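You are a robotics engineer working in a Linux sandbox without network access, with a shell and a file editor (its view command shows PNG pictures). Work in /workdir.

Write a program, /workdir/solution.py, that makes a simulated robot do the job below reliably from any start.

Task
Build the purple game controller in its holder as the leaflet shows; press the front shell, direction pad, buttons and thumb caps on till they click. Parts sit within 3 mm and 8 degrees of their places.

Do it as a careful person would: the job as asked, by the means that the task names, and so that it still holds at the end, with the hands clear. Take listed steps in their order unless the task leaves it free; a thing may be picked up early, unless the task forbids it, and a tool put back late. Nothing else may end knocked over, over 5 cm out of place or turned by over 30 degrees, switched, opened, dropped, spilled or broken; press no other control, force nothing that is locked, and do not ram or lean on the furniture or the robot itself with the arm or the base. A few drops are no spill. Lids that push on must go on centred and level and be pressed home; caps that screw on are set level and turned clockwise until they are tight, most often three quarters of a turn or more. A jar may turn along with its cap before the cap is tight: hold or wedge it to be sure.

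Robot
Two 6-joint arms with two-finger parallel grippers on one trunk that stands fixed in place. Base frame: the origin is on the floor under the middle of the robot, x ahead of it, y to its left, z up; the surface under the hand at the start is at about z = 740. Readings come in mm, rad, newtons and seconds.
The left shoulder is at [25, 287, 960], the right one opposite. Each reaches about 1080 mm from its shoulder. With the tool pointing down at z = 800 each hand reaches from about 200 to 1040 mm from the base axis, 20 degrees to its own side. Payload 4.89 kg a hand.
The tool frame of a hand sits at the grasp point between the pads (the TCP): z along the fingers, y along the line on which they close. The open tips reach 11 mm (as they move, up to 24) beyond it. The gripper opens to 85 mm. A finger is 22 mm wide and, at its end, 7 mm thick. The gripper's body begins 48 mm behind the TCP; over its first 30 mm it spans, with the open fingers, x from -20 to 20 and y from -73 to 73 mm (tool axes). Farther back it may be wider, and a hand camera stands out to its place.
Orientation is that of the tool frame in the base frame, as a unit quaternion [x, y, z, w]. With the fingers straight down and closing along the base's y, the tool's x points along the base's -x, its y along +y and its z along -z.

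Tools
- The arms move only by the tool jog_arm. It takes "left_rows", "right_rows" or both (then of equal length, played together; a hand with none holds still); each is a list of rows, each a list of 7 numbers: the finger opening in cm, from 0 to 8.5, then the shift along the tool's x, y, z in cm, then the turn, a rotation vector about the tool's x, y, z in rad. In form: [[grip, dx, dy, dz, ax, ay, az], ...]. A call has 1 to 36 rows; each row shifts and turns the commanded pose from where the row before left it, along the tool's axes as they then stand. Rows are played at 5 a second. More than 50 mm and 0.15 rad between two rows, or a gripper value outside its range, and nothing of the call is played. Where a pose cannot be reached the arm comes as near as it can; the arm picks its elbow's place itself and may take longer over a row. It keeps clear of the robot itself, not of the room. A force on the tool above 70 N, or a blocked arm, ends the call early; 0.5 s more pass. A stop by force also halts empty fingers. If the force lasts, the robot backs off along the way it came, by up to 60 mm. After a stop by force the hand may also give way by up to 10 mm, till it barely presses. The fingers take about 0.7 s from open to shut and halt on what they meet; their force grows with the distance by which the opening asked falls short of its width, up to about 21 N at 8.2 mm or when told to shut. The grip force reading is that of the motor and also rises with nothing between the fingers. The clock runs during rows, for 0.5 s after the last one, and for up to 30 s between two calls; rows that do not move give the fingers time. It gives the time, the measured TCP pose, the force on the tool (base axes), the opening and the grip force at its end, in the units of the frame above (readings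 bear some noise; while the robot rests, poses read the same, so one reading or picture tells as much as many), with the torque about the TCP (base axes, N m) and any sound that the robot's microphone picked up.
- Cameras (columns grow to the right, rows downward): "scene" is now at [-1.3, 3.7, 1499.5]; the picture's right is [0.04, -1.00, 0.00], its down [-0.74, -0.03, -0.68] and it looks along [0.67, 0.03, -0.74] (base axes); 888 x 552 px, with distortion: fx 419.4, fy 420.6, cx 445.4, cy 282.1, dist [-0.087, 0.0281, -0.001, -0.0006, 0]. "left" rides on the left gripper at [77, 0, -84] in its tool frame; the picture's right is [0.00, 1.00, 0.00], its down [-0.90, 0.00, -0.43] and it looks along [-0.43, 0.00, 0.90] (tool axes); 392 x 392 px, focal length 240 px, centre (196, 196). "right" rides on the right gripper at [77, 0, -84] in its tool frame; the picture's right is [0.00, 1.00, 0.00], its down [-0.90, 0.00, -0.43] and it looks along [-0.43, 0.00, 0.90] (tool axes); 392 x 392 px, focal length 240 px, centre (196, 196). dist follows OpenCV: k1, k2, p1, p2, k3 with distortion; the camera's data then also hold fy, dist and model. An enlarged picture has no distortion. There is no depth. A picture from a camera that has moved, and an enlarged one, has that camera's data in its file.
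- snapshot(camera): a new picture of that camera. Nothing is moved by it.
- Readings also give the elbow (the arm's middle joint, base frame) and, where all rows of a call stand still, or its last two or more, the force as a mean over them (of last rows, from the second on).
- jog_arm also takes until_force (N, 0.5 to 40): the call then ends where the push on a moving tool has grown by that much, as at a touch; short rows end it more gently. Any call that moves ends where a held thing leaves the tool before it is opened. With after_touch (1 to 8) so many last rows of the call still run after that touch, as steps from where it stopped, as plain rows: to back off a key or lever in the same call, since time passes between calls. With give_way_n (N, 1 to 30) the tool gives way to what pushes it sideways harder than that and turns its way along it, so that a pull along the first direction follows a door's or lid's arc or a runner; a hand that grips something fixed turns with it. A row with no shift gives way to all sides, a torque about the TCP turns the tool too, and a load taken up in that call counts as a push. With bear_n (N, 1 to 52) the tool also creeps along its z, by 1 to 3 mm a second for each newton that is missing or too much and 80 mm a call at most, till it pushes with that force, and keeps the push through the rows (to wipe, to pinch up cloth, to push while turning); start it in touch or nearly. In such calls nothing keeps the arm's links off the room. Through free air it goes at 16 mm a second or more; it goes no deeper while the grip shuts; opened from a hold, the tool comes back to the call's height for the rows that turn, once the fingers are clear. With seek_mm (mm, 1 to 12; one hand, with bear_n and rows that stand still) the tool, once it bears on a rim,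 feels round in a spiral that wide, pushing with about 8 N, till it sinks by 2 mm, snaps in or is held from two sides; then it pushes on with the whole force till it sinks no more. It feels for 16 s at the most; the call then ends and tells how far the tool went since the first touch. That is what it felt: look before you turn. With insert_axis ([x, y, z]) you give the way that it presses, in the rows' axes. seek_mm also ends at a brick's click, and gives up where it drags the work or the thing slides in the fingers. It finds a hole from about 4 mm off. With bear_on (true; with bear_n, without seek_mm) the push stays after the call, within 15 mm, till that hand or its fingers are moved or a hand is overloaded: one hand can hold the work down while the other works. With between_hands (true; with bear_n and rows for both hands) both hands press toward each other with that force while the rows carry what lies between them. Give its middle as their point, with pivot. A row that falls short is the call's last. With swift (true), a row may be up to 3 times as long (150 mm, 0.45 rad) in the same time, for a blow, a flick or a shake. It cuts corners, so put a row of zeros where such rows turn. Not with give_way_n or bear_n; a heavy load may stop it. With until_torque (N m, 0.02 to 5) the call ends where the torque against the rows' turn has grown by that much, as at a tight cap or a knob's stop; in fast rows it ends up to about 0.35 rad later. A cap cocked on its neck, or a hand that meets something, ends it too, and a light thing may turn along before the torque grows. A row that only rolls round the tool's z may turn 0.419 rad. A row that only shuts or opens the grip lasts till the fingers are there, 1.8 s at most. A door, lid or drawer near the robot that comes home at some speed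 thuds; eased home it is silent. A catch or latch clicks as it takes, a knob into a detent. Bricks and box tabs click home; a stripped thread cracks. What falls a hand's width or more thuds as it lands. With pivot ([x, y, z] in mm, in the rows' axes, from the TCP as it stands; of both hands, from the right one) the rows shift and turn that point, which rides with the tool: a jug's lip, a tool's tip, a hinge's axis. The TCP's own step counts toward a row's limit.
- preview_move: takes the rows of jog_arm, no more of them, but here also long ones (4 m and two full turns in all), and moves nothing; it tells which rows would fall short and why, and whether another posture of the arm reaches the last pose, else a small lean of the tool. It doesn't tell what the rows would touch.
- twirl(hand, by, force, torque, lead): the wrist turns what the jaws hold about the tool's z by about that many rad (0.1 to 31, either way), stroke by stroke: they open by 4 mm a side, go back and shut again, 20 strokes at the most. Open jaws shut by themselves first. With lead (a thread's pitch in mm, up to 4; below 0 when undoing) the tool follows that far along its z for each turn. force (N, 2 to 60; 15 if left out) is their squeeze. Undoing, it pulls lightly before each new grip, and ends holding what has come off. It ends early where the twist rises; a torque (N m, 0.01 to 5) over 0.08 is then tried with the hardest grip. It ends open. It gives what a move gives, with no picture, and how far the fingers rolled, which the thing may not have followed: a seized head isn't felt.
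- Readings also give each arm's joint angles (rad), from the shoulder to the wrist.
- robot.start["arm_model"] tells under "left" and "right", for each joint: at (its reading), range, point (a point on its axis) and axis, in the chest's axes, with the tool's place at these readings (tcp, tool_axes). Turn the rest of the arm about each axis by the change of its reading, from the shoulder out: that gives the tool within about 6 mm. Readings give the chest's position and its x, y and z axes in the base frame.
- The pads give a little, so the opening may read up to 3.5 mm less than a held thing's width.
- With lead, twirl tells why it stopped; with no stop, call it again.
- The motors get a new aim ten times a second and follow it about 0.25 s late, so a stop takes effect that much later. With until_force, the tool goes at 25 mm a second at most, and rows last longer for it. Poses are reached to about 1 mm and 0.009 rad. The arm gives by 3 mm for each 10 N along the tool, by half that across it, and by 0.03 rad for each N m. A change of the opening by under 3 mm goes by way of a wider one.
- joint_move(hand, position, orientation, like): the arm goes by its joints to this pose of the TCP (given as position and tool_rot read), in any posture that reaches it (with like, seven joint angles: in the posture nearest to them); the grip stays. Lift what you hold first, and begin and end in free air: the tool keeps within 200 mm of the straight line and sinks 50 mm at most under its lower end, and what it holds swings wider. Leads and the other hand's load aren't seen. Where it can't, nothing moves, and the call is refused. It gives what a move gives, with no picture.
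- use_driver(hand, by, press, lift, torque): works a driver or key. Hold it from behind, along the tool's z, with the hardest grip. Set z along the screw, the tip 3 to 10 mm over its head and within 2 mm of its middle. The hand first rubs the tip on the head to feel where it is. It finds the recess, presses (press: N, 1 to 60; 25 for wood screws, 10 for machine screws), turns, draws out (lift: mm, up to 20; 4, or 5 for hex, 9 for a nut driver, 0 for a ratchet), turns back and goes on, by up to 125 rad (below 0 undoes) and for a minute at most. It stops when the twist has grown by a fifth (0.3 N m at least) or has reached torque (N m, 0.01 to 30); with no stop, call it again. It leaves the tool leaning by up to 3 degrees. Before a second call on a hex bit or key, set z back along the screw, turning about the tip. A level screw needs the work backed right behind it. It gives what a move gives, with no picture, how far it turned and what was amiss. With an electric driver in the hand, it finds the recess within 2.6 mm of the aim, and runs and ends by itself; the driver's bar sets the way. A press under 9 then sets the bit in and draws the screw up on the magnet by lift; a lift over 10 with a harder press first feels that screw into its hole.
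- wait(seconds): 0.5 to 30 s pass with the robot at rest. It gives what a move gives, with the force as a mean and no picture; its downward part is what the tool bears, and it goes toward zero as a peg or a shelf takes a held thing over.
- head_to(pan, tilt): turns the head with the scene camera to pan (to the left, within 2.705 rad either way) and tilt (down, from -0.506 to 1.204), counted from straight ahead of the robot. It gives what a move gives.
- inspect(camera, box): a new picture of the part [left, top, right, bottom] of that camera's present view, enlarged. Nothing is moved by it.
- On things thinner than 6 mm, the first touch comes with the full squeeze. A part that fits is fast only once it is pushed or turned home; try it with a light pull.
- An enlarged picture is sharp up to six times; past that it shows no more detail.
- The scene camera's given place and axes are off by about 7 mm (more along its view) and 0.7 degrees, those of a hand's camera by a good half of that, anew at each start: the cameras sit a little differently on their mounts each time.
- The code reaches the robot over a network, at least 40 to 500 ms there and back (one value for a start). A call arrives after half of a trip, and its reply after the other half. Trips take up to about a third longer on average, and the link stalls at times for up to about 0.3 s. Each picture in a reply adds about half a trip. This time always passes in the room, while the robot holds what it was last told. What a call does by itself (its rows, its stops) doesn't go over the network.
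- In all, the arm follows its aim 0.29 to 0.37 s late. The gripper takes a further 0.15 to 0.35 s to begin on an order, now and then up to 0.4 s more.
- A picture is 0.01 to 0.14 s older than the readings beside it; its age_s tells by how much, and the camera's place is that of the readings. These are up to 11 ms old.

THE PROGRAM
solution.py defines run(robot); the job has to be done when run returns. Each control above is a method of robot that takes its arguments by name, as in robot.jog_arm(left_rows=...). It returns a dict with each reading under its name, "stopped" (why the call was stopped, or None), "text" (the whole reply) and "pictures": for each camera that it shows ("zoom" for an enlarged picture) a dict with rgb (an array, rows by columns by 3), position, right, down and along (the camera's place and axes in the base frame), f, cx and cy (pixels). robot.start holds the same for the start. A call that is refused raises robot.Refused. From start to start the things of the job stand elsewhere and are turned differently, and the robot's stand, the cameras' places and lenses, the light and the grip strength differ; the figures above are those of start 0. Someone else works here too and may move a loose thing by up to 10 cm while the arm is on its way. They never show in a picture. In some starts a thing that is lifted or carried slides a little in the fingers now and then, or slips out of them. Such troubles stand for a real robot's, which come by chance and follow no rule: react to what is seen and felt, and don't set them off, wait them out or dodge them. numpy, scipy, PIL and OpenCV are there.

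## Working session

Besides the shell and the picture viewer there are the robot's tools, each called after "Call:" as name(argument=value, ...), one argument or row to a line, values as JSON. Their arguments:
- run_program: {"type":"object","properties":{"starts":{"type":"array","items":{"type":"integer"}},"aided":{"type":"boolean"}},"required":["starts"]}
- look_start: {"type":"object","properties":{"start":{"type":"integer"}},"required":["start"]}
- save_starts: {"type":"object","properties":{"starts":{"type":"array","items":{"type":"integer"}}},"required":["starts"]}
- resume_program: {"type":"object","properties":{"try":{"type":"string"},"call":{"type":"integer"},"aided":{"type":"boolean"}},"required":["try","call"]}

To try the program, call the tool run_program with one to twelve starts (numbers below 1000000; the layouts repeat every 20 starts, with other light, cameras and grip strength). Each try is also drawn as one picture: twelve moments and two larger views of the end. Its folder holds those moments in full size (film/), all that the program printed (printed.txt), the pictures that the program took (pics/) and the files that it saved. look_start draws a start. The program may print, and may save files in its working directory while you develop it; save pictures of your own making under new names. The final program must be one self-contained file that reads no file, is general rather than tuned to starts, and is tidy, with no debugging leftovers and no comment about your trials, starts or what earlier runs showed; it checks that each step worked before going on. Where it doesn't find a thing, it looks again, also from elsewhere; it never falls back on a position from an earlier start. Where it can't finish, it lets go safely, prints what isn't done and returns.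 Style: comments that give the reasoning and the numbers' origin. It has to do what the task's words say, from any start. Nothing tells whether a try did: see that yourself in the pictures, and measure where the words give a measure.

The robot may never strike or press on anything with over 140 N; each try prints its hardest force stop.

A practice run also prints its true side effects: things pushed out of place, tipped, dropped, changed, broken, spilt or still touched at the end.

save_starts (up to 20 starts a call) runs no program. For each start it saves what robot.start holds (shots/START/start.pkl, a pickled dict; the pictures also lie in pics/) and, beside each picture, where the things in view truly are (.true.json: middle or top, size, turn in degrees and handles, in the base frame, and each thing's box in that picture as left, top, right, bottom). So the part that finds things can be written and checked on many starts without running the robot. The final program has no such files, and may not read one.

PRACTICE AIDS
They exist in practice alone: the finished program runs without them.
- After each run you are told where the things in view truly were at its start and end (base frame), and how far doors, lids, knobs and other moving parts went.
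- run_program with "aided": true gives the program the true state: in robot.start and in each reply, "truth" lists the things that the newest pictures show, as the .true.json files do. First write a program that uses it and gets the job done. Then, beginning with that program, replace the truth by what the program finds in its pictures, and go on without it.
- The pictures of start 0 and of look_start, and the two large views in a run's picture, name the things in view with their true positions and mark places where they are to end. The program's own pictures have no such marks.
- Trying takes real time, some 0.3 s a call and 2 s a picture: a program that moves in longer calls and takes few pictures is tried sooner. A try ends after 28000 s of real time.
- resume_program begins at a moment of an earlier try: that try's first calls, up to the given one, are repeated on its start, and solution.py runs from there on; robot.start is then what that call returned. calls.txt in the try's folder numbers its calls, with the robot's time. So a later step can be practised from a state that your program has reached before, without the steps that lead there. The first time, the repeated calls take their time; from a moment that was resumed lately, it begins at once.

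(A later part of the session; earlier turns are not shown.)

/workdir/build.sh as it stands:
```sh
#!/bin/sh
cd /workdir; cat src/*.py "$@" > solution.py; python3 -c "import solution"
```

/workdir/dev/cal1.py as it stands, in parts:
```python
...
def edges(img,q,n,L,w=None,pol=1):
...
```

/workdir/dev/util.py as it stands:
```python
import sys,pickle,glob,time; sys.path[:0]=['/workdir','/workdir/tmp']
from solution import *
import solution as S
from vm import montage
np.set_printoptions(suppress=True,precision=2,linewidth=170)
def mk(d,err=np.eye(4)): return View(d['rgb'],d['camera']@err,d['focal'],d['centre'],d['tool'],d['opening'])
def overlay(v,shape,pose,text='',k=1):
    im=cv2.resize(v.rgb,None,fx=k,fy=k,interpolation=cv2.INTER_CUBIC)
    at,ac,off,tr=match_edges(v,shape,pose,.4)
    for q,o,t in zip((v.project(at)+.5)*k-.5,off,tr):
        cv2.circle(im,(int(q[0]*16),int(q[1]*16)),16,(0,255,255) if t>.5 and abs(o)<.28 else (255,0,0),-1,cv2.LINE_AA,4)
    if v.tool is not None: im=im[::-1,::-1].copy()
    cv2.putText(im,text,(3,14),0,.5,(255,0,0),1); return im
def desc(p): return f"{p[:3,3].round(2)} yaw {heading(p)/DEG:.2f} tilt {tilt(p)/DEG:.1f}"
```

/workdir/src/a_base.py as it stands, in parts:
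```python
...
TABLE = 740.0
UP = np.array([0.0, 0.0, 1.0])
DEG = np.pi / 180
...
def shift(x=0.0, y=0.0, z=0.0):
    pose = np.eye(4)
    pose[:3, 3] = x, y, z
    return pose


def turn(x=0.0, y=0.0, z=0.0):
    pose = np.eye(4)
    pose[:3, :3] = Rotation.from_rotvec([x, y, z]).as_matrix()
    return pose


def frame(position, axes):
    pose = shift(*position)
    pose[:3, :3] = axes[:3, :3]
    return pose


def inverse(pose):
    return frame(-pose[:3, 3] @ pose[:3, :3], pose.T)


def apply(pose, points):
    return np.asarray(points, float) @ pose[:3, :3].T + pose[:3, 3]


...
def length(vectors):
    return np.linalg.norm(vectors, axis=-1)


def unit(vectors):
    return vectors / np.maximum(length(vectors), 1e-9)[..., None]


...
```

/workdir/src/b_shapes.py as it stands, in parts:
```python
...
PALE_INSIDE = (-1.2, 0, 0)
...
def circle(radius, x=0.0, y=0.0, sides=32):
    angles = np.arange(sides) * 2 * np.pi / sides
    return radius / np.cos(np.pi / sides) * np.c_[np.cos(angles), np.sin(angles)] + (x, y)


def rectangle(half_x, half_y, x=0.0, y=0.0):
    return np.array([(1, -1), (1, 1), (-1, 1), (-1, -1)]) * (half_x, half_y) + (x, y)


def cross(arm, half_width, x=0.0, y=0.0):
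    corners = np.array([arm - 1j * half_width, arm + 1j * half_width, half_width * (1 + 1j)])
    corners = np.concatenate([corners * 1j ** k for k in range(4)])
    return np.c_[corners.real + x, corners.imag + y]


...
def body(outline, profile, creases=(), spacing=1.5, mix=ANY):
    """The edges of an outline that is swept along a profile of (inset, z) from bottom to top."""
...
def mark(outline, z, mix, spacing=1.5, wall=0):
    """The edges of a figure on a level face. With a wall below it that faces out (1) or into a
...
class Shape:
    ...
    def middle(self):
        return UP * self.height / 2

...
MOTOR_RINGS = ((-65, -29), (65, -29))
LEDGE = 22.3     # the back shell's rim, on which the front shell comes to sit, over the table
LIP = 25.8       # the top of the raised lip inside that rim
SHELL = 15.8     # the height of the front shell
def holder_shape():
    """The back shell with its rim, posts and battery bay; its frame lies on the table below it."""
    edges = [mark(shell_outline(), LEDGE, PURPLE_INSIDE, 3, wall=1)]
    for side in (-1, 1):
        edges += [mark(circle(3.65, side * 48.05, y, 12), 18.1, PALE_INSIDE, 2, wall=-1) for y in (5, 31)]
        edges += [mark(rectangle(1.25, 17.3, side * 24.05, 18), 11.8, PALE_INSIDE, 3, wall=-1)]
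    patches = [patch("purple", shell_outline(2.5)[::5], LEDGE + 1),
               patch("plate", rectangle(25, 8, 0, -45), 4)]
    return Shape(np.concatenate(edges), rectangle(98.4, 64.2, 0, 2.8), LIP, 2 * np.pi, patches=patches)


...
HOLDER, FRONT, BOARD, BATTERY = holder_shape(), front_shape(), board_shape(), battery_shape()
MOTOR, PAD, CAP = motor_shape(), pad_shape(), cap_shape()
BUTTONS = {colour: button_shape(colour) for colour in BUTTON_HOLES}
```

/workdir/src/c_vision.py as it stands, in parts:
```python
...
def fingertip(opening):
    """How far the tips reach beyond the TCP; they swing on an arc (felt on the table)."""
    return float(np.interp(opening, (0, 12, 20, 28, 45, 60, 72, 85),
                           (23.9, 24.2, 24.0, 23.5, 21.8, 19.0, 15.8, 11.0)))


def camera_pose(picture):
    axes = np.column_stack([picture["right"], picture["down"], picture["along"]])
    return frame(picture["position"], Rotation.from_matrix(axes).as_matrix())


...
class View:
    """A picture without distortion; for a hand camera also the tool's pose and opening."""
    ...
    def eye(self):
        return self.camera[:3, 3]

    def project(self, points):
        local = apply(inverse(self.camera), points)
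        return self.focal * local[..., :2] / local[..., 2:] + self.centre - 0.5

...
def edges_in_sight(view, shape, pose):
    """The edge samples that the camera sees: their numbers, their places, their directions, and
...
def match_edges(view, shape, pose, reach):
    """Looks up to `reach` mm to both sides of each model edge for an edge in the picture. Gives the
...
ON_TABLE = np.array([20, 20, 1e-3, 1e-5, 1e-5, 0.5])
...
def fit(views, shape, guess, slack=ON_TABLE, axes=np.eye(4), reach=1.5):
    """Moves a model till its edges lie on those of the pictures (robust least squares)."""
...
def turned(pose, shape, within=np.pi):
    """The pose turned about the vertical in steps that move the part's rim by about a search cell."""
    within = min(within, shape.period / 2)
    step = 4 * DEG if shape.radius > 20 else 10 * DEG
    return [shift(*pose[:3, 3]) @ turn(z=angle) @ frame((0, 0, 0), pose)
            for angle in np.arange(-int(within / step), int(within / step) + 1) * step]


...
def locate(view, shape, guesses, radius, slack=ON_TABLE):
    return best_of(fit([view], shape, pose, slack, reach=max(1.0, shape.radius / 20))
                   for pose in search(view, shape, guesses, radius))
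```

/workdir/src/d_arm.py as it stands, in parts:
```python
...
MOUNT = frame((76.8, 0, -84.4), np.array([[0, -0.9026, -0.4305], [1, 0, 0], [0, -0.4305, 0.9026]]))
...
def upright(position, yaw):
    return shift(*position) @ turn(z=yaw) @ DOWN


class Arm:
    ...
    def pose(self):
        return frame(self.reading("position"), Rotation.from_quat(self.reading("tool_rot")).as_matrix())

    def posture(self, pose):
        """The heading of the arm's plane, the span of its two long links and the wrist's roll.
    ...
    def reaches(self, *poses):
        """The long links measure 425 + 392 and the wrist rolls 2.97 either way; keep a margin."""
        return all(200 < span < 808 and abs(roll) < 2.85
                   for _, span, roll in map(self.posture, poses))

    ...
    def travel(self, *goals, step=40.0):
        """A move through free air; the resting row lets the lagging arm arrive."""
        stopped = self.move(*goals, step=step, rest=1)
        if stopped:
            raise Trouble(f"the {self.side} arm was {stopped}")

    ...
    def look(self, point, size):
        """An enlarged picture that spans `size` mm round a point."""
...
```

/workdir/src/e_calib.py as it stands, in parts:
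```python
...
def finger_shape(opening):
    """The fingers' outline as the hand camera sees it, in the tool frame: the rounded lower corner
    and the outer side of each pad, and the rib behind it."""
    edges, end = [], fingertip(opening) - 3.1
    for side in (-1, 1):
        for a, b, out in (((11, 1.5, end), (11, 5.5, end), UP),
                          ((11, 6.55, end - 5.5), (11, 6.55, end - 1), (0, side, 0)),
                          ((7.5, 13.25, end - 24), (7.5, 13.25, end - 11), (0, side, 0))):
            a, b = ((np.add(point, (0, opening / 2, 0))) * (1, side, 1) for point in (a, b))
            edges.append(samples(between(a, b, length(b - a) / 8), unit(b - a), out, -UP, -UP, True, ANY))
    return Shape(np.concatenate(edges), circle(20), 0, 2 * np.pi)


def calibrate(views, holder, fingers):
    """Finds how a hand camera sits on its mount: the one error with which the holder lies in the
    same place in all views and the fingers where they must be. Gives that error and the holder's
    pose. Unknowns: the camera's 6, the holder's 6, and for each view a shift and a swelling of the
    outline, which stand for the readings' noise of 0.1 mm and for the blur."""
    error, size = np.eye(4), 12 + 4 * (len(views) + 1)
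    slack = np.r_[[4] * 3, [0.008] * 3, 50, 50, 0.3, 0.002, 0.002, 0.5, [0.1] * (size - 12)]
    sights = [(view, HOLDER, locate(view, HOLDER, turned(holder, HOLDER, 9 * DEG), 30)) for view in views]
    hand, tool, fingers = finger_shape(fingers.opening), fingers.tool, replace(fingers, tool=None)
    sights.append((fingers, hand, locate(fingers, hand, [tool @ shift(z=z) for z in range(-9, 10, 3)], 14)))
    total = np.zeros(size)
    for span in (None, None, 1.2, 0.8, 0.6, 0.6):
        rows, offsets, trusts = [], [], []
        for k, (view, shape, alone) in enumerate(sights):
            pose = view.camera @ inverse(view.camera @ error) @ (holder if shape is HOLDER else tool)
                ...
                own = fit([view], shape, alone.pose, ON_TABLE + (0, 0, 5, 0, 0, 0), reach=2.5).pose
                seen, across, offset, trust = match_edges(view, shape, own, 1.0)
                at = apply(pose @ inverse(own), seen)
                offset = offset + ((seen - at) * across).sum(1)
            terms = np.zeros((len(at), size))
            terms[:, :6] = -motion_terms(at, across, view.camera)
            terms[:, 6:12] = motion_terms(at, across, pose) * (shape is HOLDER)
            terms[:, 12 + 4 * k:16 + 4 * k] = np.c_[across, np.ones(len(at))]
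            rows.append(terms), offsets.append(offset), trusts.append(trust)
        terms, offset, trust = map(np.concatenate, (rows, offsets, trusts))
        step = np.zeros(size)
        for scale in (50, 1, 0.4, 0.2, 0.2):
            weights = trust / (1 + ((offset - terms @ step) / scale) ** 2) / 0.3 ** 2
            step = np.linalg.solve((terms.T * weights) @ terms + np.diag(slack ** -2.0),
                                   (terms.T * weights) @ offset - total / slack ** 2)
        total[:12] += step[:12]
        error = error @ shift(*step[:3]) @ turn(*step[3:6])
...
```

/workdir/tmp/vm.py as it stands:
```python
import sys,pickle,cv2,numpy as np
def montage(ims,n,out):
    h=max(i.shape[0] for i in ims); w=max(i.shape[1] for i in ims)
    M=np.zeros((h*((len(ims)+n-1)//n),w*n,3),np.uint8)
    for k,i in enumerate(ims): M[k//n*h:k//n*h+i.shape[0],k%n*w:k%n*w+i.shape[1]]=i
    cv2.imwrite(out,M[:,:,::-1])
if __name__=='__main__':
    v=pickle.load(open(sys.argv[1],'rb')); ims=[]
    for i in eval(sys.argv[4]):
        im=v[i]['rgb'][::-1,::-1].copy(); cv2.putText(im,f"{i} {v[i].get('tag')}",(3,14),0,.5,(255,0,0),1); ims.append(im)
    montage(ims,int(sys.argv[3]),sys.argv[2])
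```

```bash
cd /workdir; grep -v -e resid -e seen -e grip -e open -e inhand runs/013_start20/printed.txt | cut -c1-160 | head -70
```

```text
left [796.19 -49.21 739.93] yaw -90.02 tilt 0.0 0.8903965295529833
right [795.91 -49.42 740.1 ] yaw -89.93 tilt 0.0 0.9383561643835616
rumble motor left
   insert [767.7  15.1 789.9] F [-0.5  1.   2.4] w 21.2 None
   part at [-64.59 -28.69  12.35] yaw 0.10 tilt 0.0
   truth [([766.0, 15.0, 762.0], -89.0, 0, [750.0, 775.0]), ([906.0, 193.0, 752.0], 151.0, 0, [740.0, 765.0])]
rumble motor left
   insert [ 767.5 -115.   789.9] F [-0.4  0.1  2.5] w 21.6 None
   part at [ 65.29 -28.73  12.9 ] yaw -0.15 tilt 0.0
   truth [([766.0, 15.0, 762.0], -89.0, 0, [750.0, 775.0]), ([767.0, -114.0, 762.0], -91.0, 0, [750.0, 775.0])]
battery pack left
   insert [814.5 -49.6 778.9] F [-0.3  0.   2.1] w 43.9 None
   part at [-0.2  18.57 12.85] yaw -0.14 tilt 0.0
   truth [([815.0, -50.0, 757.0], -90.0, 0, [753.0, 762.0])]
stick board right
   insert [802.2 -49.4 786.9] F [0.1 0.4 2.8] w 59.4 None
   part at [ 0.12 18.34 21.84] yaw 0.11 tilt 0.0
   truth [([813.0, -49.0, 772.0], -90.0, 4, [758.0, 785.0])]
purple front shell right
   insert [814.4 -49.2 786.8] F [-0.7 -0.5  2.5] w 57.8 None
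   part at [ 0.    0.23 23.66] yaw -0.10 tilt 0.0
   truth [([797.0, -50.0, 772.0], -90.0, 0, [764.0, 780.0])]
   press  2:39.9 3:39.9 4:39.6 5:39.0 'snap' None
   truth [([797.0, -49.0, 771.0], -90.0, 0, [763.0, 779.0])]
direction pad left
   insert [820.6  -0.2 802.6] F [-1.   1.   4.7] w 27.7 None
   part at [-48.99  24.32  30.33] yaw -179.83 tilt 0.0
   truth [([821.0, 0.0, 777.0], 90.0, 0, [770.0, 784.0])]
   press  2:43.2 'snap' None
   truth [([820.0, 0.0, 776.0], 90.0, 0, [769.0, 783.0])]
white face button left
   insert [826.4 -49.6 803.2] F [-0.8 -0.2  4.8] w 12.2 None
   part at [-0.16 30.08 30.59] yaw -90.17 tilt 0.0
   truth [([826.0, -49.0, 777.0], -180.0, 0, [770.0, 784.0])]
   press  2:43.2 'snap' None
   truth [([826.0, -49.0, 776.0], -180.0, 0, [769.0, 783.0])]
yellow face button right
   insert [820.2 -86.  803.2] F [-0.9 -0.6  2.1] w 12.0 None
   part at [36.66 24.28 30.53] yaw -0.22 tilt 0.0
   truth [([820.0, -85.0, 777.0], -89.0, 0, [770.0, 784.0])]
   press  2:43.3 'snap' None
   truth [([820.0, -85.0, 776.0], -89.0, 0, [769.0, 783.0])]
pink face button left
   insert [807.9 -98.7 807.2] F [-0.1  0.2  3. ] w 11.8 None
   part at [49.37 11.89 34.88] yaw 45.26 tilt 0.0
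   truth [([808.0, -97.0, 777.0], -44.0, 0, [770.0, 784.0])]
   press  2:43.1 'snap' None
   truth [([808.0, -98.0, 776.0], -44.0, 0, [769.0, 783.0])]
teal face button right
   insert [ 819.3 -111.   807.2] F [-1.1 -1.1  3.3] w 12.0 None
   part at [61.2  23.7  34.45] yaw 0.11 tilt 0.0
   truth [([820.0, -110.0, 777.0], -91.0, 0, [770.0, 784.0])]
   press  2:43.0 'snap' None
   truth [([820.0, -110.0, 776.0], -91.0, 0, [769.0, 783.0])]
orange face button right
   insert [832.4 -98.4 807.5] F [-0.6  0.1  2. ] w 11.8 None
   part at [49.04 36.59 34.74] yaw -0.09 tilt 0.0
   truth [([832.0, -99.0, 777.0], -90.0, 0, [770.0, 784.0])]
   press  2:43.1 'snap' None
   truth [([832.0, -99.0, 776.0], -90.0, 0, [769.0, 783.0])]
white thumb cap left
   insert [803.2 -26.9 811.1] F [-2.3 -0.7  3.3] w 18.7 None
   part at [-22.57   6.27  35.07] yaw 0.22 tilt 0.0
   truth [([802.0, -27.0, 784.0], -89.0, 5, [774.0, 795.0]), ([817.0, 103.0, 749.0], -64.0, 0, [740.0, 759.0])]
   press  2:54.0 3:53.7 4:52.7 5:52.6 6:52.5 7:52.5 8:52.5 10:51.5 'snap' None
   truth [([803.0, -27.0, 782.0], -89.0, 0, [773.0, 792.0]), ([817.0, 103.0, 749.0], -64.0, 0, [740.0, 759.0])]
white thumb cap left
   insert [803.7 -72.  811.1] F [ 0.3 -0.5  2.2] w 18.5 None
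   part at [22.72  6.82 34.3 ] yaw 45.02 tilt 0.0
   truth [([804.0, -26.0, 782.0], -89.0, 0, [773.0, 792.0]), ([804.0, -72.0, 784.0], -45.0, 0, [774.0, 793.0])]
```

```bash
cd /workdir
cat > dev/collect.py <<'E'
import pickle
NAMES={'rumble motor':MOTOR,'battery pack':BATTERY,'stick board':BOARD,'purple front shell':FRONT,'white thumb cap':CAP,'direction pad':PAD,**{c+' face button':s for c,s in BUTTONS.items()}}
def run(robot):
    L,R=Arm(robot,'left'),Arm(robot,'right'); out=[]
    def keep(v,tag,a=None,**k): out.append(dict(v.__dict__,tag=tag,side=a.side if a else None,**k))
    for a in (L,R): a.travel(upright((400,a.sign*520,1000),0))
    robot.head_to(pan=0,tilt=.85)
    r=robot.snapshot(camera='scene'); c=r['pictures']['scene']; out.append(dict(c,tag='wide'))
    T=list(robot.start['truth'])
    def merge(r):
        for t in r['truth']:
            if not any(t['name']==q['name'] and length(np.subtract(t['centre'],q['centre']))<5 for q in T): T.append(t)
    merge(r)
    v=View(c['rgb'],camera_pose(c),c['f'],(c['cx'],c['cy']))
    for xs in ((320,560),(560,800),(800,1060)):
        for ys in ((-510,-170),(-170,170),(170,510)):
            q=v.project([(x,y,740) for x in xs for y in ys]); box=[*(q.min(0)-4),*(q.max(0)+4)]
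            r=robot.inspect(camera='scene',box=[int(b) for b in box]); merge(r); out.append(dict(r['pictures']['zoom'],tag='tile',box=box))
    w=[t for t in T if t['name']=='dust washer'][0]['centre']; H=np.array([w[0]+66,w[1]-355,762.])
    B=[t for t in T if t['name']=='stick board'][0]['centre']
    a=L if B[1]>0 else R; a.opening=20
    plane=a.posture(upright(H,0))[0]
    for k,(yaw,d,lean,off) in enumerate([(-110,225,0,0),(-30,340,0,.3),(0,215,.3,0),(40,150,0,0),(110,225,0,0),(70,230,.6,0),(70,230,-.35,0),(-70,230,.6,0),(-70,230,-.35,0)]):
        ori=upright((0,0,0),plane+a.sign*yaw*DEG)@turn(y=lean)
        g=shift(*H-apply(ori@MOUNT,np.array([0,-off*d,d])))@ori
        while not a.reaches(g): g=shift(*unit((a.base-H)*[1,1,0])*10)@g
        a.travel(g); keep(a.look(H,200),'cal',a)
        if k==1: keep(a.look(apply(a.pose,(11,0,10)),55),'fing',a)
    done=set()
    for t in sorted(T,key=lambda t:t['centre'][0]):
        s=NAMES.get(t['name']); P=np.array(t['centre'])
        if s is None or s in done or not a.reaches(upright(P+UP*80,0)): continue
        done.add(s); big=s.radius>40; a.opening=72 if big else 2*s.radius+12
        plane=a.posture(upright(P,0))[0]
        ys=[(-1.7,90),(0,70),(1.7,90)] if P[0]<H[0]+60 and (s not in BUTTONS.values() or 'pink' in t['name'] or 'teal' in t['name']) else [(0,90)]
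        if len(done)%2: ys=ys[::-1]
        for y,h in ys:
            g=upright((P[0],P[1],TABLE+h+35*big),plane+y)@shift(x=25 if big else 0)
            a.travel(frame((*a.pose[:2,3],TABLE+130),a.pose),frame((*g[:2,3],TABLE+130),g),g); keep(a.look(P,2*s.radius+30),t['name'],a,truth=t)
    pickle.dump(dict(views=out,truth=T,H=H),open('views.pkl','wb'))
E
./build.sh dev/collect.py; nproc
```

```text
2
```

Call:
run_program(
  starts=[23,28,33,29,38,31],
  aided=true,
)

```text
start 23: the program ran to its end; ended at 130 s after 78 calls; force stops 0; side effects: none; picture: runs/014_start23/film.png
truly, at the start (base frame, mm): rumble motor middle [468.0, 102.0, 752.0], turned 130.0 degrees; rumble motor middle [396.0, 201.0, 752.0], turned 81.0 degrees; battery pack middle [775.0, 3.0, 744.0], turned -66.0 degrees; stick board middle [553.0, -132.0, 758.0], turned 15.0 degrees; purple front shell middle [746.0, -188.0, 748.0], turned -86.0 degrees; white thumb cap middle [721.0, 187.0, 749.0], turned -67.0 degrees; white thumb cap middle [674.0, 206.0, 749.0], turned -68.0 degrees; direction pad middle [548.0, 184.0, 747.0], turned -97.0 degrees; orange face button middle [531.0, 264.0, 747.0], turned -57.0 degrees; teal face button middle [499.0, 52.0, 747.0], turned -68.0 degrees; pink face button middle [599.0, 188.0, 747.0], turned -66.0 degrees; yellow face button middle [488.0, 3.0, 747.0], turned 63.0 degrees; white face button middle [637.0, 185.0, 747.0], turned -62.0 degrees; board rest middle [515.0, -125.0, 747.0], turned -112.0 degrees; dust washer middle [581.0, 405.0, 761.0], turned -90.0 degrees; shaft cover middle [645.0, 405.0, 764.0], turned -90.0 degrees
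truly, at the end (base frame, mm): rumble motor middle [468.0, 102.0, 752.0], turned 130.0 degrees; rumble motor middle [444.0, 261.0, 752.0], turned 86.0 degrees; battery pack middle [775.0, 3.0, 744.0], turned -66.0 degrees; stick board middle [553.0, -132.0, 758.0], turned 15.0 degrees; purple front shell middle [746.0, -188.0, 748.0], turned -86.0 degrees; white thumb cap middle [721.0, 187.0, 749.0], turned -67.0 degrees; white thumb cap middle [674.0, 206.0, 749.0], turned -68.0 degrees; direction pad middle [548.0, 184.0, 747.0], turned -97.0 degrees; orange face button middle [531.0, 264.0, 747.0], turned -57.0 degrees; teal face button middle [499.0, 52.0, 747.0], turned -68.0 degrees; pink face button middle [599.0, 188.0, 747.0], turned -66.0 degrees; yellow face button middle [488.0, 3.0, 747.0], turned 63.0 degrees; white face button middle [637.0, 185.0, 747.0], turned -62.0 degrees; controller leaflet middle [925.0, -37.0, 873.0], turned -89.0 degrees; purple back shell middle [648.0, 50.0, 755.0], turned -90.0 degrees; board rest middle [515.0, -125.0, 747.0], turned -112.0 degrees

start 28: the program ran to its end; ended at 114 s after 76 calls; force stops 0; side effects: none; picture: runs/014_start28/film.png
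truly, at the start (base frame, mm): rumble motor middle [821.0, 75.0, 752.0], turned -21.0 degrees; rumble motor middle [536.0, -129.0, 752.0], turned -30.0 degrees; battery pack middle [826.0, -195.0, 744.0], turned 24.0 degrees; stick board middle [539.0, -232.0, 758.0], turned 66.0 degrees; purple front shell middle [766.0, -337.0, 748.0], turned 82.0 degrees; white thumb cap middle [799.0, -30.0, 749.0], turned -57.0 degrees; white thumb cap middle [681.0, 62.0, 749.0], turned -53.0 degrees; direction pad middle [604.0, 34.0, 747.0], turned -51.0 degrees; orange face button middle [692.0, 106.0, 747.0], turned -124.0 degrees; teal face button middle [642.0, -220.0, 747.0], turned -99.0 degrees; pink face button middle [566.0, -13.0, 747.0], turned -108.0 degrees; white face button middle [720.0, 43.0, 747.0], turned -62.0 degrees; board rest middle [553.0, -305.0, 747.0], turned -109.0 degrees; dust washer middle [631.0, 255.0, 761.0], turned -90.0 degrees; shaft cover middle [695.0, 255.0, 764.0], turned -90.0 degrees; peg stand middle [695.0, 255.0, 751.0], turned -90.0 degrees
truly, at the end (base frame, mm): rumble motor middle [821.0, 75.0, 752.0], turned -21.0 degrees; rumble motor middle [536.0, -129.0, 752.0], turned -30.0 degrees; battery pack middle [826.0, -195.0, 744.0], turned 24.0 degrees; stick board middle [539.0, -232.0, 758.0], turned 66.0 degrees; purple front shell middle [766.0, -337.0, 748.0], turned 82.0 degrees; white thumb cap middle [799.0, -30.0, 749.0], turned -57.0 degrees; white thumb cap middle [681.0, 62.0, 749.0], turned -53.0 degrees; direction pad middle [604.0, 34.0, 747.0], turned -51.0 degrees; orange face button middle [692.0, 106.0, 747.0], turned -124.0 degrees; teal face button middle [642.0, -220.0, 747.0], turned -99.0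 degrees; pink face button middle [566.0, -13.0, 747.0], turned -108.0 degrees; white face button middle [720.0, 43.0, 747.0], turned -62.0 degrees; controller leaflet middle [979.0, -130.0, 873.0], turned -91.0 degrees; purple back shell middle [698.0, -100.0, 755.0], turned -90.0 degrees; board rest middle [553.0, -305.0, 747.0], turned -109.0 degrees; arcade stick case middle [695.0, 440.0, 783.0], turned -90.0 degrees

start 33: the program ran to its end; ended at 139 s after 86 calls; force stops 0; side effects: none; picture: runs/014_start33/film.png
truly, at the start (base frame, mm): rumble motor middle [605.0, 301.0, 752.0], turned 1.0 degrees; rumble motor middle [521.0, 106.0, 752.0], turned 131.0 degrees; stick board middle [525.0, -34.0, 759.0], turned 180.0 degrees; purple front shell middle [745.0, -124.0, 748.0], turned -170.0 degrees; white thumb cap middle [693.0, 188.0, 749.0], turned -111.0 degrees; white thumb cap middle [746.0, 276.0, 749.0], turned -62.0 degrees; direction pad middle [581.0, 197.0, 747.0], turned 107.0 degrees; orange face button middle [528.0, 236.0, 747.0], turned -108.0 degrees; teal face button middle [554.0, 61.0, 747.0], turned 14.0 degrees; pink face button middle [654.0, 172.0, 747.0], turned 123.0 degrees; yellow face button middle [632.0, -80.0, 747.0], turned -85.0 degrees; white face button middle [587.0, 74.0, 747.0], turned -65.0 degrees; dust washer middle [631.0, 405.0, 761.0], turned -90.0 degrees; shaft cover middle [695.0, 405.0, 764.0], turned -90.0 degrees; ball top middle [759.0, 405.0, 764.0], turned -90.0 degrees; peg stand middle [695.0, 405.0, 751.0], turned -90.0 degrees
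truly, at the end (base frame, mm): rumble motor middle [605.0, 301.0, 752.0], turned 1.0 degrees; rumble motor middle [521.0, 106.0, 752.0], turned 131.0 degrees; stick board middle [525.0, -34.0, 759.0], turned 180.0 degrees; purple front shell middle [745.0, -124.0, 748.0], turned -170.0 degrees; white thumb cap middle [693.0, 188.0, 749.0], turned -111.0 degrees; white thumb cap middle [746.0, 276.0, 749.0], turned -62.0 degrees; direction pad middle [581.0, 197.0, 747.0], turned 107.0 degrees; orange face button middle [528.0, 236.0, 747.0], turned -108.0 degrees; teal face button middle [554.0, 61.0, 747.0], turned 14.0 degrees; pink face button middle [654.0, 172.0, 747.0], turned 123.0 degrees; yellow face button middle [632.0, -80.0, 747.0], turned -85.0 degrees; white face button middle [587.0, 74.0, 747.0], turned -65.0 degrees; board rest middle [619.0, -150.0, 747.0], turned -90.0 degrees; purple back shell middle [698.0, 50.0, 755.0], turned -90.0 degrees; controller leaflet middle [972.0, 57.0, 873.0], turned -89.0 degrees; dust washer middle [631.0, 405.0, 761.0], turned -90.0 degrees

start 29: the program ran to its end; ended at 126 s after 76 calls; force stops 0; side effects: none; picture: runs/014_start29/film.png
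truly, at the start (base frame, mm): rumble motor middle [756.0, 182.0, 752.0], turned -117.0 degrees; rumble motor middle [422.0, 173.0, 752.0], turned 74.0 degrees; battery pack middle [817.0, 264.0, 744.0], turned -130.0 degrees; stick board middle [485.0, -273.0, 750.0], turned 32.0 degrees; purple front shell middle [730.0, -171.0, 748.0], turned -109.0 degrees; white thumb cap middle [688.0, 199.0, 749.0], turned -97.0 degrees; white thumb cap middle [671.0, 262.0, 749.0], turned -75.0 degrees; direction pad middle [532.0, 141.0, 747.0], turned -95.0 degrees; orange face button middle [567.0, 262.0, 747.0], turned -100.0 degrees; teal face button middle [511.0, 42.0, 747.0], turned 59.0 degrees; pink face button middle [512.0, 84.0, 747.0], turned -87.0 degrees; yellow face button middle [501.0, -40.0, 747.0], turned -64.0 degrees; white face button middle [546.0, 47.0, 747.0], turned -85.0 degrees; board rest middle [529.0, -179.0, 747.0], turned -81.0 degrees; dust washer middle [581.0, 405.0, 761.0], turned -90.0 degrees; shaft cover middle [645.0, 405.0, 764.0], turned -90.0 degrees
truly, at the end (base frame, mm): rumble motor middle [756.0, 182.0, 752.0], turned -117.0 degrees; rumble motor middle [422.0, 173.0, 752.0], turned 74.0 degrees; battery pack middle [817.0, 264.0, 744.0], turned -130.0 degrees; stick board middle [485.0, -273.0, 750.0], turned 32.0 degrees; purple front shell middle [730.0, -171.0, 748.0], turned -109.0 degrees; white thumb cap middle [688.0, 199.0, 749.0], turned -97.0 degrees; white thumb cap middle [671.0, 262.0, 749.0], turned -75.0 degrees; direction pad middle [532.0, 141.0, 747.0], turned -95.0 degrees; orange face button middle [567.0, 262.0, 747.0], turned -100.0 degrees; teal face button middle [511.0, 42.0, 747.0], turned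 59.0 degrees; pink face button middle [512.0, 84.0, 747.0], turned -87.0 degrees; yellow face button middle [501.0, -40.0, 747.0], turned -64.0 degrees; white face button middle [546.0, 47.0, 747.0], turned -85.0 degrees; board rest middle [529.0, -179.0, 747.0], turned -81.0 degrees; controller leaflet middle [928.0, -55.0, 873.0], turned -90.0 degrees; purple back shell middle [648.0, 50.0, 755.0], turned -90.0 degrees

start 38: the program ran to its end; ended at 105 s after 64 calls; force stops 0; side effects: none; picture: runs/014_start38/film.png
truly, at the start (base frame, mm): rumble motor middle [892.0, 210.0, 752.0], turned 6.0 degrees; rumble motor middle [869.0, 330.0, 752.0], turned 156.0 degrees; battery pack middle [875.0, 36.0, 744.0], turned 4.0 degrees; stick board middle [682.0, -136.0, 764.0], turned -44.0 degrees; purple front shell middle [847.0, -114.0, 748.0], turned -93.0 degrees; white thumb cap middle [818.0, 245.0, 749.0], turned -80.0 degrees; white thumb cap middle [705.0, 278.0, 749.0], turned -61.0 degrees; direction pad middle [583.0, 120.0, 747.0], turned -123.0 degrees; orange face button middle [547.0, 187.0, 747.0], turned -88.0 degrees; teal face button middle [681.0, -31.0, 747.0], turned -91.0 degrees; pink face button middle [655.0, 163.0, 747.0], turned -109.0 degrees; yellow face button middle [605.0, 61.0, 747.0], turned -120.0 degrees; white face button middle [657.0, 199.0, 747.0], turned -116.0 degrees; board rest middle [663.0, -101.0, 747.0], turned -60.0 degrees; dust washer middle [681.0, 455.0, 761.0], turned -90.0 degrees; shaft cover middle [745.0, 455.0, 764.0], turned -90.0 degrees
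truly, at the end (base frame, mm): rumble motor middle [892.0, 210.0, 752.0], turned 6.0 degrees; rumble motor middle [869.0, 330.0, 752.0], turned 156.0 degrees; battery pack middle [875.0, 36.0, 744.0], turned 4.0 degrees; stick board middle [682.0, -136.0, 764.0], turned -44.0 degrees; purple front shell middle [847.0, -114.0, 748.0], turned -93.0 degrees; white thumb cap middle [818.0, 245.0, 749.0], turned -80.0 degrees; white thumb cap middle [705.0, 278.0, 749.0], turned -61.0 degrees; direction pad middle [608.0, 188.0, 747.0], turned -133.0 degrees; orange face button middle [547.0, 187.0, 747.0], turned -88.0 degrees; teal face button middle [681.0, -31.0, 747.0], turned -91.0 degrees; pink face button middle [655.0, 163.0, 747.0], turned -109.0 degrees; yellow face button middle [605.0, 61.0, 747.0], turned -120.0 degrees; white face button middle [657.0, 199.0, 747.0], turned -116.0 degrees; board rest middle [663.0, -101.0, 747.0], turned -60.0 degrees; purple back shell middle [748.0, 100.0, 755.0], turned -90.0 degrees; controller leaflet middle [1025.0, 136.0, 873.0], turned -89.0 degrees

start 31: the program ran to its end; ended at 143 s after 86 calls; force stops 0; side effects: none; picture: runs/014_start31/film.png
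truly, at the start (base frame, mm): rumble motor middle [394.0, 180.0, 752.0], turned -133.0 degrees; rumble motor middle [735.0, 199.0, 752.0], turned 124.0 degrees; battery pack middle [438.0, 37.0, 744.0], turned 27.0 degrees; stick board middle [523.0, 46.0, 758.0], turned 121.0 degrees; purple front shell middle [689.0, -215.0, 748.0], turned 75.0 degrees; white thumb cap middle [723.0, 145.0, 749.0], turned -71.0 degrees; white thumb cap middle [662.0, 247.0, 749.0], turned 65.0 degrees; direction pad middle [536.0, 146.0, 747.0], turned -102.0 degrees; orange face button middle [539.0, 209.0, 747.0], turned 39.0 degrees; teal face button middle [524.0, -39.0, 747.0], turned -85.0 degrees; pink face button middle [652.0, 161.0, 747.0], turned -102.0 degrees; yellow face button middle [548.0, -116.0, 747.0], turned -86.0 degrees; dust washer middle [581.0, 355.0, 761.0], turned -90.0 degrees; shaft cover middle [645.0, 355.0, 764.0], turned -90.0 degrees; board rest middle [569.0, -200.0, 747.0], turned -90.0 degrees; peg stand middle [645.0, 355.0, 751.0], turned -90.0 degrees
truly, at the end (base frame, mm): rumble motor middle [735.0, 199.0, 752.0], turned 124.0 degrees; battery pack middle [438.0, 37.0, 744.0], turned 27.0 degrees; purple front shell middle [689.0, -215.0, 748.0], turned 75.0 degrees; white thumb cap middle [723.0, 145.0, 749.0], turned -71.0 degrees; white thumb cap middle [662.0, 247.0, 749.0], turned 65.0 degrees; direction pad middle [536.0, 146.0, 747.0], turned -102.0 degrees; orange face button middle [539.0, 209.0, 747.0], turned 39.0 degrees; teal face button middle [524.0, -39.0, 747.0], turned -85.0 degrees; pink face button middle [652.0, 161.0, 747.0], turned -102.0 degrees; yellow face button middle [548.0, -116.0, 747.0], turned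 -86.0 degrees; white face button middle [535.0, -3.0, 747.0], turned -96.0 degrees; board rest middle [569.0, -200.0, 747.0], turned -90.0 degrees; purple back shell middle [648.0, 0.0, 755.0], turned -90.0 degrees; controller leaflet middle [915.0, -13.0, 873.0], turned -89.0 degrees; yellow cloth middle [735.0, -588.0, 758.0], its own corners [[666.0, -526.0, 741.0], [718.0, -600.0, 741.0], [754.0, -719.0, 743.0], [805.0, -479.0, 741.0]], 33% lying open; seam brush middle [605.0, -810.0, 753.0], turned 0.0 degrees
```

```bash
cd /workdir; ls -la --time-style=full-iso runs/014_*/views.pkl
```

```text
-rw-r--r-- 1 agent agent 29868611 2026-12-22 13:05:13.771156461 +0000 runs/014_start23/views.pkl
-rw-r--r-- 1 agent agent 29407146 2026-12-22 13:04:43.311155520 +0000 runs/014_start28/views.pkl
-rw-r--r-- 1 agent agent 29407155 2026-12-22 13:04:54.943155879 +0000 runs/014_start29/views.pkl
-rw-r--r-- 1 agent agent 31714594 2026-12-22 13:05:22.899156744 +0000 runs/014_start31/views.pkl
-rw-r--r-- 1 agent agent 31714593 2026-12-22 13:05:05.147156195 +0000 runs/014_start33/views.pkl
-rw-r--r-- 1 agent agent 26638411 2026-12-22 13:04:33.051155202 +0000 runs/014_start38/views.pkl
```

```bash
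cd /workdir && cat > dev/t4.py <<'E'
from util import *
import inspect
src=inspect.getsource(S.calibrate).replace('50, 50, 0.3,','50, 50, 5,').replace("rows.append(terms),","trust=trust*(1 if shape is HOLDER else FW); rows.append(terms),")
exec(src)
for st in (23,28,29,31,33,38):
    D=pickle.load(open(f'/workdir/runs/014_start{st}/views.pkl','rb')); V=D['views']; H=D['H']
    cal=[mk(d) for d in V if d['tag']=='cal']; f=[mk(d) for d in V if d['tag']=='fing'][0]
    h0=shift(H[0],H[1],TABLE)@turn(z=-np.pi/2)
    FW=1e-6; e,h=calibrate(cal,h0,f)
    fv=replace(f,camera=f.camera@e,tool=None); ff=fit([fv],finger_shape(f.opening),f.tool,np.array([5,5,5,1e-5,1e-5,1e-5]),f.tool)
    e2,h2=S.calibrate(cal[:5],h0,f)
    print(st,'free',desc(h.pose),e[:3,3],'finger',(inverse(f.tool)@ff.pose)[:3,3],'| std',desc(h2.pose),e2[:3,3],round(h2.support,2))
E
cd dev && python3 t4.py
```

```text
23 free [645.9   50.3  740.32] yaw -90.01 tilt 0.0 [-3.72  3.04 -2.74] finger [ 0.06 -0.01 -0.03] | std [645.9   50.27 740.25] yaw -90.05 tilt 0.0 [-3.73  3.01 -2.64] 0.88
28 free [ 696.26 -100.05  740.51] yaw -90.01 tilt 0.0 [-4.56 -1.01 -0.71] finger [ 0.31 -0.08 -0.65] | std [ 696.22 -100.03  740.2 ] yaw -89.96 tilt 0.0 [-4.68 -1.18 -0.42] 0.91
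29 free [645.73  50.15 740.52] yaw -89.83 tilt 0.1 [ 1.23 -1.47 -3.75] finger [ 0.15  0.15 -0.5 ] | std [645.69  50.19 740.23] yaw -90.00 tilt 0.0 [ 1.33 -1.66 -3.47] 0.91
31 free [645.99  -0.15 740.78] yaw -89.88 tilt 0.1 [-0.76 -3.73  5.03] finger [ 0.9  -0.28 -1.47] | std [645.98  -0.1  740.13] yaw -89.91 tilt 0.0 [-0.51 -3.91  5.65] 0.94
33 free [696.01  49.78 740.33] yaw -90.18 tilt 0.0 [ 5.18 -1.77 -4.87] finger [ 0.27  0.04 -0.49] | std [696.09  49.79 740.08] yaw -90.21 tilt 0.0 [ 5.15 -1.83 -4.6 ] 0.9
38 free [745.56  99.66 740.23] yaw -90.03 tilt 0.1 [ 1.45  0.83 -7.82] finger [ 0.7   0.19 -0.64] | std [745.54  99.64 740.27] yaw -90.03 tilt 0.1 [ 1.21  0.84 -7.9 ] 0.9
```

```bash
cd /workdir && python3 - <<'E'
s=open('src/b_shapes.py').read()
s=s.replace('LEDGE = 22.3 ','LEDGE = 22.8 ').replace('LIP = 25.8 ','LIP = 26.3 ').replace('12), 18.1,','12), 18.6,').replace('18), 11.8,','18), 12.3,')
open('src/b_shapes.py','w').write(s)
s=open('src/e_calib.py').read()
s=s.replace('fingertip(opening) - 3.1','fingertip(opening) - 3.75').replace('(11, ','(11.35, ').replace('(7.5, ','(7.85, ')
open('src/e_calib.py','w').write(s)
E
./build.sh dev/collect.py
cat > dev/data.py <<'E'
from util import *
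def load(st):
    D=pickle.load(open(f'/workdir/runs/014_start{st}/views.pkl','rb')); V=D['views']; H=D['H']
    cal=[mk(d) for d in V if d['tag']=='cal']; f=[mk(d) for d in V if d['tag']=='fing'][0]
    e,h=calibrate(cal,shift(H[0],H[1],TABLE)@turn(z=-np.pi/2),f); D['e']=e; D['holder']=h.pose
    D['parts']={}
    for d in V:
        if 'truth' in d: D['parts'].setdefault(d['tag'],(d['truth'],[]))[1].append(mk(d,e))
    return D
E
cat > dev/t5.py <<'E'
from data import *
DS={st:load(st) for st in (23,28,29,31,33,38)}
for st,D in DS.items(): print(st,desc(D['holder']))
inst={}
for st,D in DS.items():
    for n,(t,vs) in D['parts'].items():
        s=NAMES[n]
        if len(vs)<3 or t['foot_top_z'][1]>766: continue
        P=shift(*t['centre'][:2],TABLE)@turn(z=t['yaw']*DEG)
        fs=[locate(v,s,turned(P,s,10*DEG),5) for v in vs]
        if min(f.support for f in fs)<.45: continue
        f=fit(vs,s,fs[1].pose,ON_TABLE+(0,0,5,0,0,0))
        print(st,n[:12],'z %.2f'%(f.pose[2,3]-740),round(f.support,2),'dx(tool)',np.array([(g.pose[:3,3]-f.pose[:3,3])@v.tool[:3,0] for g,v in zip(fs,vs)]),'dy',np.array([(g.pose[:3,3]-f.pose[:3,3])@v.tool[:3,1] for g,v in zip(fs,vs)]))
        p=f.pose.copy(); p[2,3]=740; inst.setdefault('button' if 'button' in n else n,[]).append((vs,p))
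pickle.dump(inst,open('/workdir/tmp/inst.pkl','wb'))
E
cd dev && python3 t5.py | sort -k2,2
```

```text
28 [ 696.26 -100.05  740.  ] yaw -90.02 tilt 0.0
29 [645.73  50.15 740.01] yaw -89.82 tilt 0.1
23 [645.91  50.3  739.88] yaw -90.01 tilt 0.0
31 [645.99  -0.14 740.2 ] yaw -89.94 tilt 0.1
33 [696.01  49.78 739.86] yaw -90.16 tilt 0.0
38 [745.57  99.65 739.85] yaw -90.02 tilt 0.1
31 battery pack z -0.27 0.72 dx(tool) [ 0.05 -0.    0.04] dy [-0.17 -0.08 -0.1 ]
23 direction pa z -0.09 0.89 dx(tool) [ 0.04  0.4  -0.04] dy [-0.12 -0.06 -0.06]
28 direction pa z -0.11 0.82 dx(tool) [0.19 0.04 0.17] dy [-0.14  0.01 -0.1 ]
29 direction pa z 0.22 0.91 dx(tool) [-0.15 -0.19 -0.06] dy [0.04 0.07 0.07]
31 direction pa z 0.41 0.74 dx(tool) [-0.18 -0.35  0.02] dy [-0.21  0.25 -0.03]
33 direction pa z 0.25 0.88 dx(tool) [-0.27 -0.11  0.11] dy [-0.03  0.1   0.02]
23 pink face bu z 0.59 0.95 dx(tool) [-0.24 -0.28 -0.28] dy [0.05 0.04 0.03]
28 pink face bu z 0.28 0.96 dx(tool) [-0.11 -0.12 -0.2 ] dy [0.11 0.1  0.13]
29 pink face bu z 0.79 0.96 dx(tool) [-0.42 -0.29 -0.5 ] dy [0.03 0.05 0.1 ]
31 pink face bu z 0.55 0.98 dx(tool) [-0.33 -0.11 -0.34] dy [-0.02 -0.04  0.12]
33 pink face bu z 0.41 0.96 dx(tool) [-0.16 -0.31 -0.07] dy [ 0.03 -0.12 -0.07]
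38 pink face bu z 0.38 0.95 dx(tool) [-0.06 -0.22 -0.22] dy [-0.1  -0.13 -0.13]
31 purple front z -0.50 0.99 dx(tool) [0.19 0.31 0.28] dy [-0.02 -0.    0.18]
33 purple front z 0.16 0.99 dx(tool) [-0.01 -0.2  -0.01] dy [ 0.01 -0.04 -0.26]
28 rumble motor z -0.36 0.84 dx(tool) [0.13 0.21 0.18] dy [-0.06 -0.22 -0.07]
29 rumble motor z 0.20 0.84 dx(tool) [-0.09 -0.12  0.07] dy [ 0.13 -0.08  0.1 ]
31 rumble motor z -0.05 0.85 dx(tool) [ 0.1  -0.01  0.05] dy [-0.03  0.13 -0.09]
33 rumble motor z 0.15 0.78 dx(tool) [-0.07 -0.07  0.09] dy [-0.02 -0.17 -0.27]
29 stick board z -0.38 0.88 dx(tool) [0.19 0.09 0.45] dy [0.02 0.09 0.4 ]
23 teal face bu z 0.30 0.86 dx(tool) [-0.03 -0.29 -0.13] dy [ 0.03  0.14 -0.04]
28 teal face bu z 0.17 0.87 dx(tool) [-0.13 -0.03 -0.23] dy [-0.12 -0.08 -0.37]
29 teal face bu z 0.29 0.87 dx(tool) [-0.2  -0.21 -0.1 ] dy [0.11 0.04 0.11]
31 teal face bu z 0.25 0.85 dx(tool) [-0.19 -0.21 -0.03] dy [-0.16  0.06 -0.1 ]
33 teal face bu z 0.13 0.85 dx(tool) [-0.06 -0.13  0.03] dy [0.08 0.   0.06]
38 teal face bu z 0.27 0.88 dx(tool) [-0.1  -0.15 -0.16] dy [-0.03 -0.06 -0.04]
23 white thumb  z -0.18 0.78 dx(tool) [0.1  0.13 0.13] dy [-0.05 -0.03 -0.09]
28 white thumb  z -0.33 0.77 dx(tool) [0.3  0.35 0.14] dy [ 0.1  -0.29  0.03]
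29 white thumb  z -0.07 0.82 dx(tool) [0.04 0.3  0.02] dy [-0.05 -0.11  0.13]
31 white thumb  z -0.62 0.74 dx(tool) [0.62 0.28 0.33] dy [ 0.06 -0.02  0.06]
33 white thumb  z -0.16 0.87 dx(tool) [0.07 0.29 0.09] dy [-0.04 -0.13 -0.16]
```

```bash
cd /workdir && cat > dev/t6.py <<'E'
from data import *
inst=pickle.load(open('/workdir/tmp/inst.pkl','rb'))
def bat(p): return Shape(np.concatenate([body(rectangle(p[0],p[1]),[(0.4,0),(0,.6),(0,p[2]-.7),(.5,p[2])],spacing=2),mark(rectangle(p[3],p[4],0,p[5]),p[6],PALE_INSIDE,2)]),rectangle(22,14),9,2*np.pi)
def but(p): return Shape(body(circle(p[0]),[(0.5,0),(0,.6),(0,p[1]-1.4),(.5,p[1]-.5),(2.5,p[1])]),circle(6),14,0)
def cap(p):
    return replace(CAP,edges=np.concatenate([body(circle(p[0]),[(0.3,0),(0,.8),(1,3.2),(3,5.8),(6,8)]),body(circle(p[1]),[(1,12.6),(0,13.4),(0,p[2]-.8),(.8,p[2])])]))
def pad(p): return replace(PAD,edges=body(cross(p[0],p[1]),[(0.3,0),(0,.6),(0,p[2]-.8),(.7,p[2])]))
ims=[]
for n,mkf,p in (('battery pack',bat,[22,14,9,20,8.6,-3.5,9]),('button',but,[5.85,14]),('white thumb cap',cap,[10,9.3,19]),('direction pad',pad,[13.8,4.35,14])):
    p=np.array(p,float); I=inst[n]; poses=[q for _,q in I]
    for it in range(5):
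        s=mkf(p); J=[(mkf(p+1e-4*np.eye(len(p))[k]).edges['at']-s.edges['at'])/1e-4 for k in range(len(p))]
        A=[];b=[];w=[]
        for i,(vs,_) in enumerate(I):
            poses[i]=fit(vs,s,poses[i]).pose
            for v in vs:
                idx=edges_in_sight(v,s,poses[i])[0]; at,ac,off,tr=match_edges(v,s,poses[i],.9 if it<2 else .5)
                A.append(np.column_stack([((j[idx]@poses[i][:3,:3].T)*ac).sum(1) for j in J])); b.append(off); w.append(tr/(1+(off/.3)**2))
        A,b,w=map(np.concatenate,(A,b,w)); p+=np.linalg.solve((A.T*w)@A+.1*np.eye(len(p)),(A.T*w)@b)
    print(n,p,[round(fit(vs,mkf(p),q).support,2) for (vs,_),q in zip(I,poses)])
    ims+=[overlay(I[0][0][1],mkf(p),poses[0],n)]
montage(ims,4,'/workdir/tmp/m.png')
E
cd dev && python3 t6.py
```

```text
battery pack [21.94 13.91  8.72 20.09  8.41 -3.6   8.99] [0.96]
button [ 5.91 14.23] [0.84, 0.89, 0.94, 0.79, 0.88, 0.91, 0.86, 0.96, 0.84, 0.92, 0.98, 0.89]
white thumb cap [10.17  9.54 18.52] [0.95, 0.94, 0.89, 0.95, 0.84]
direction pad [13.89  4.34 13.84] [0.89, 0.94, 0.86, 0.77, 0.87]
```

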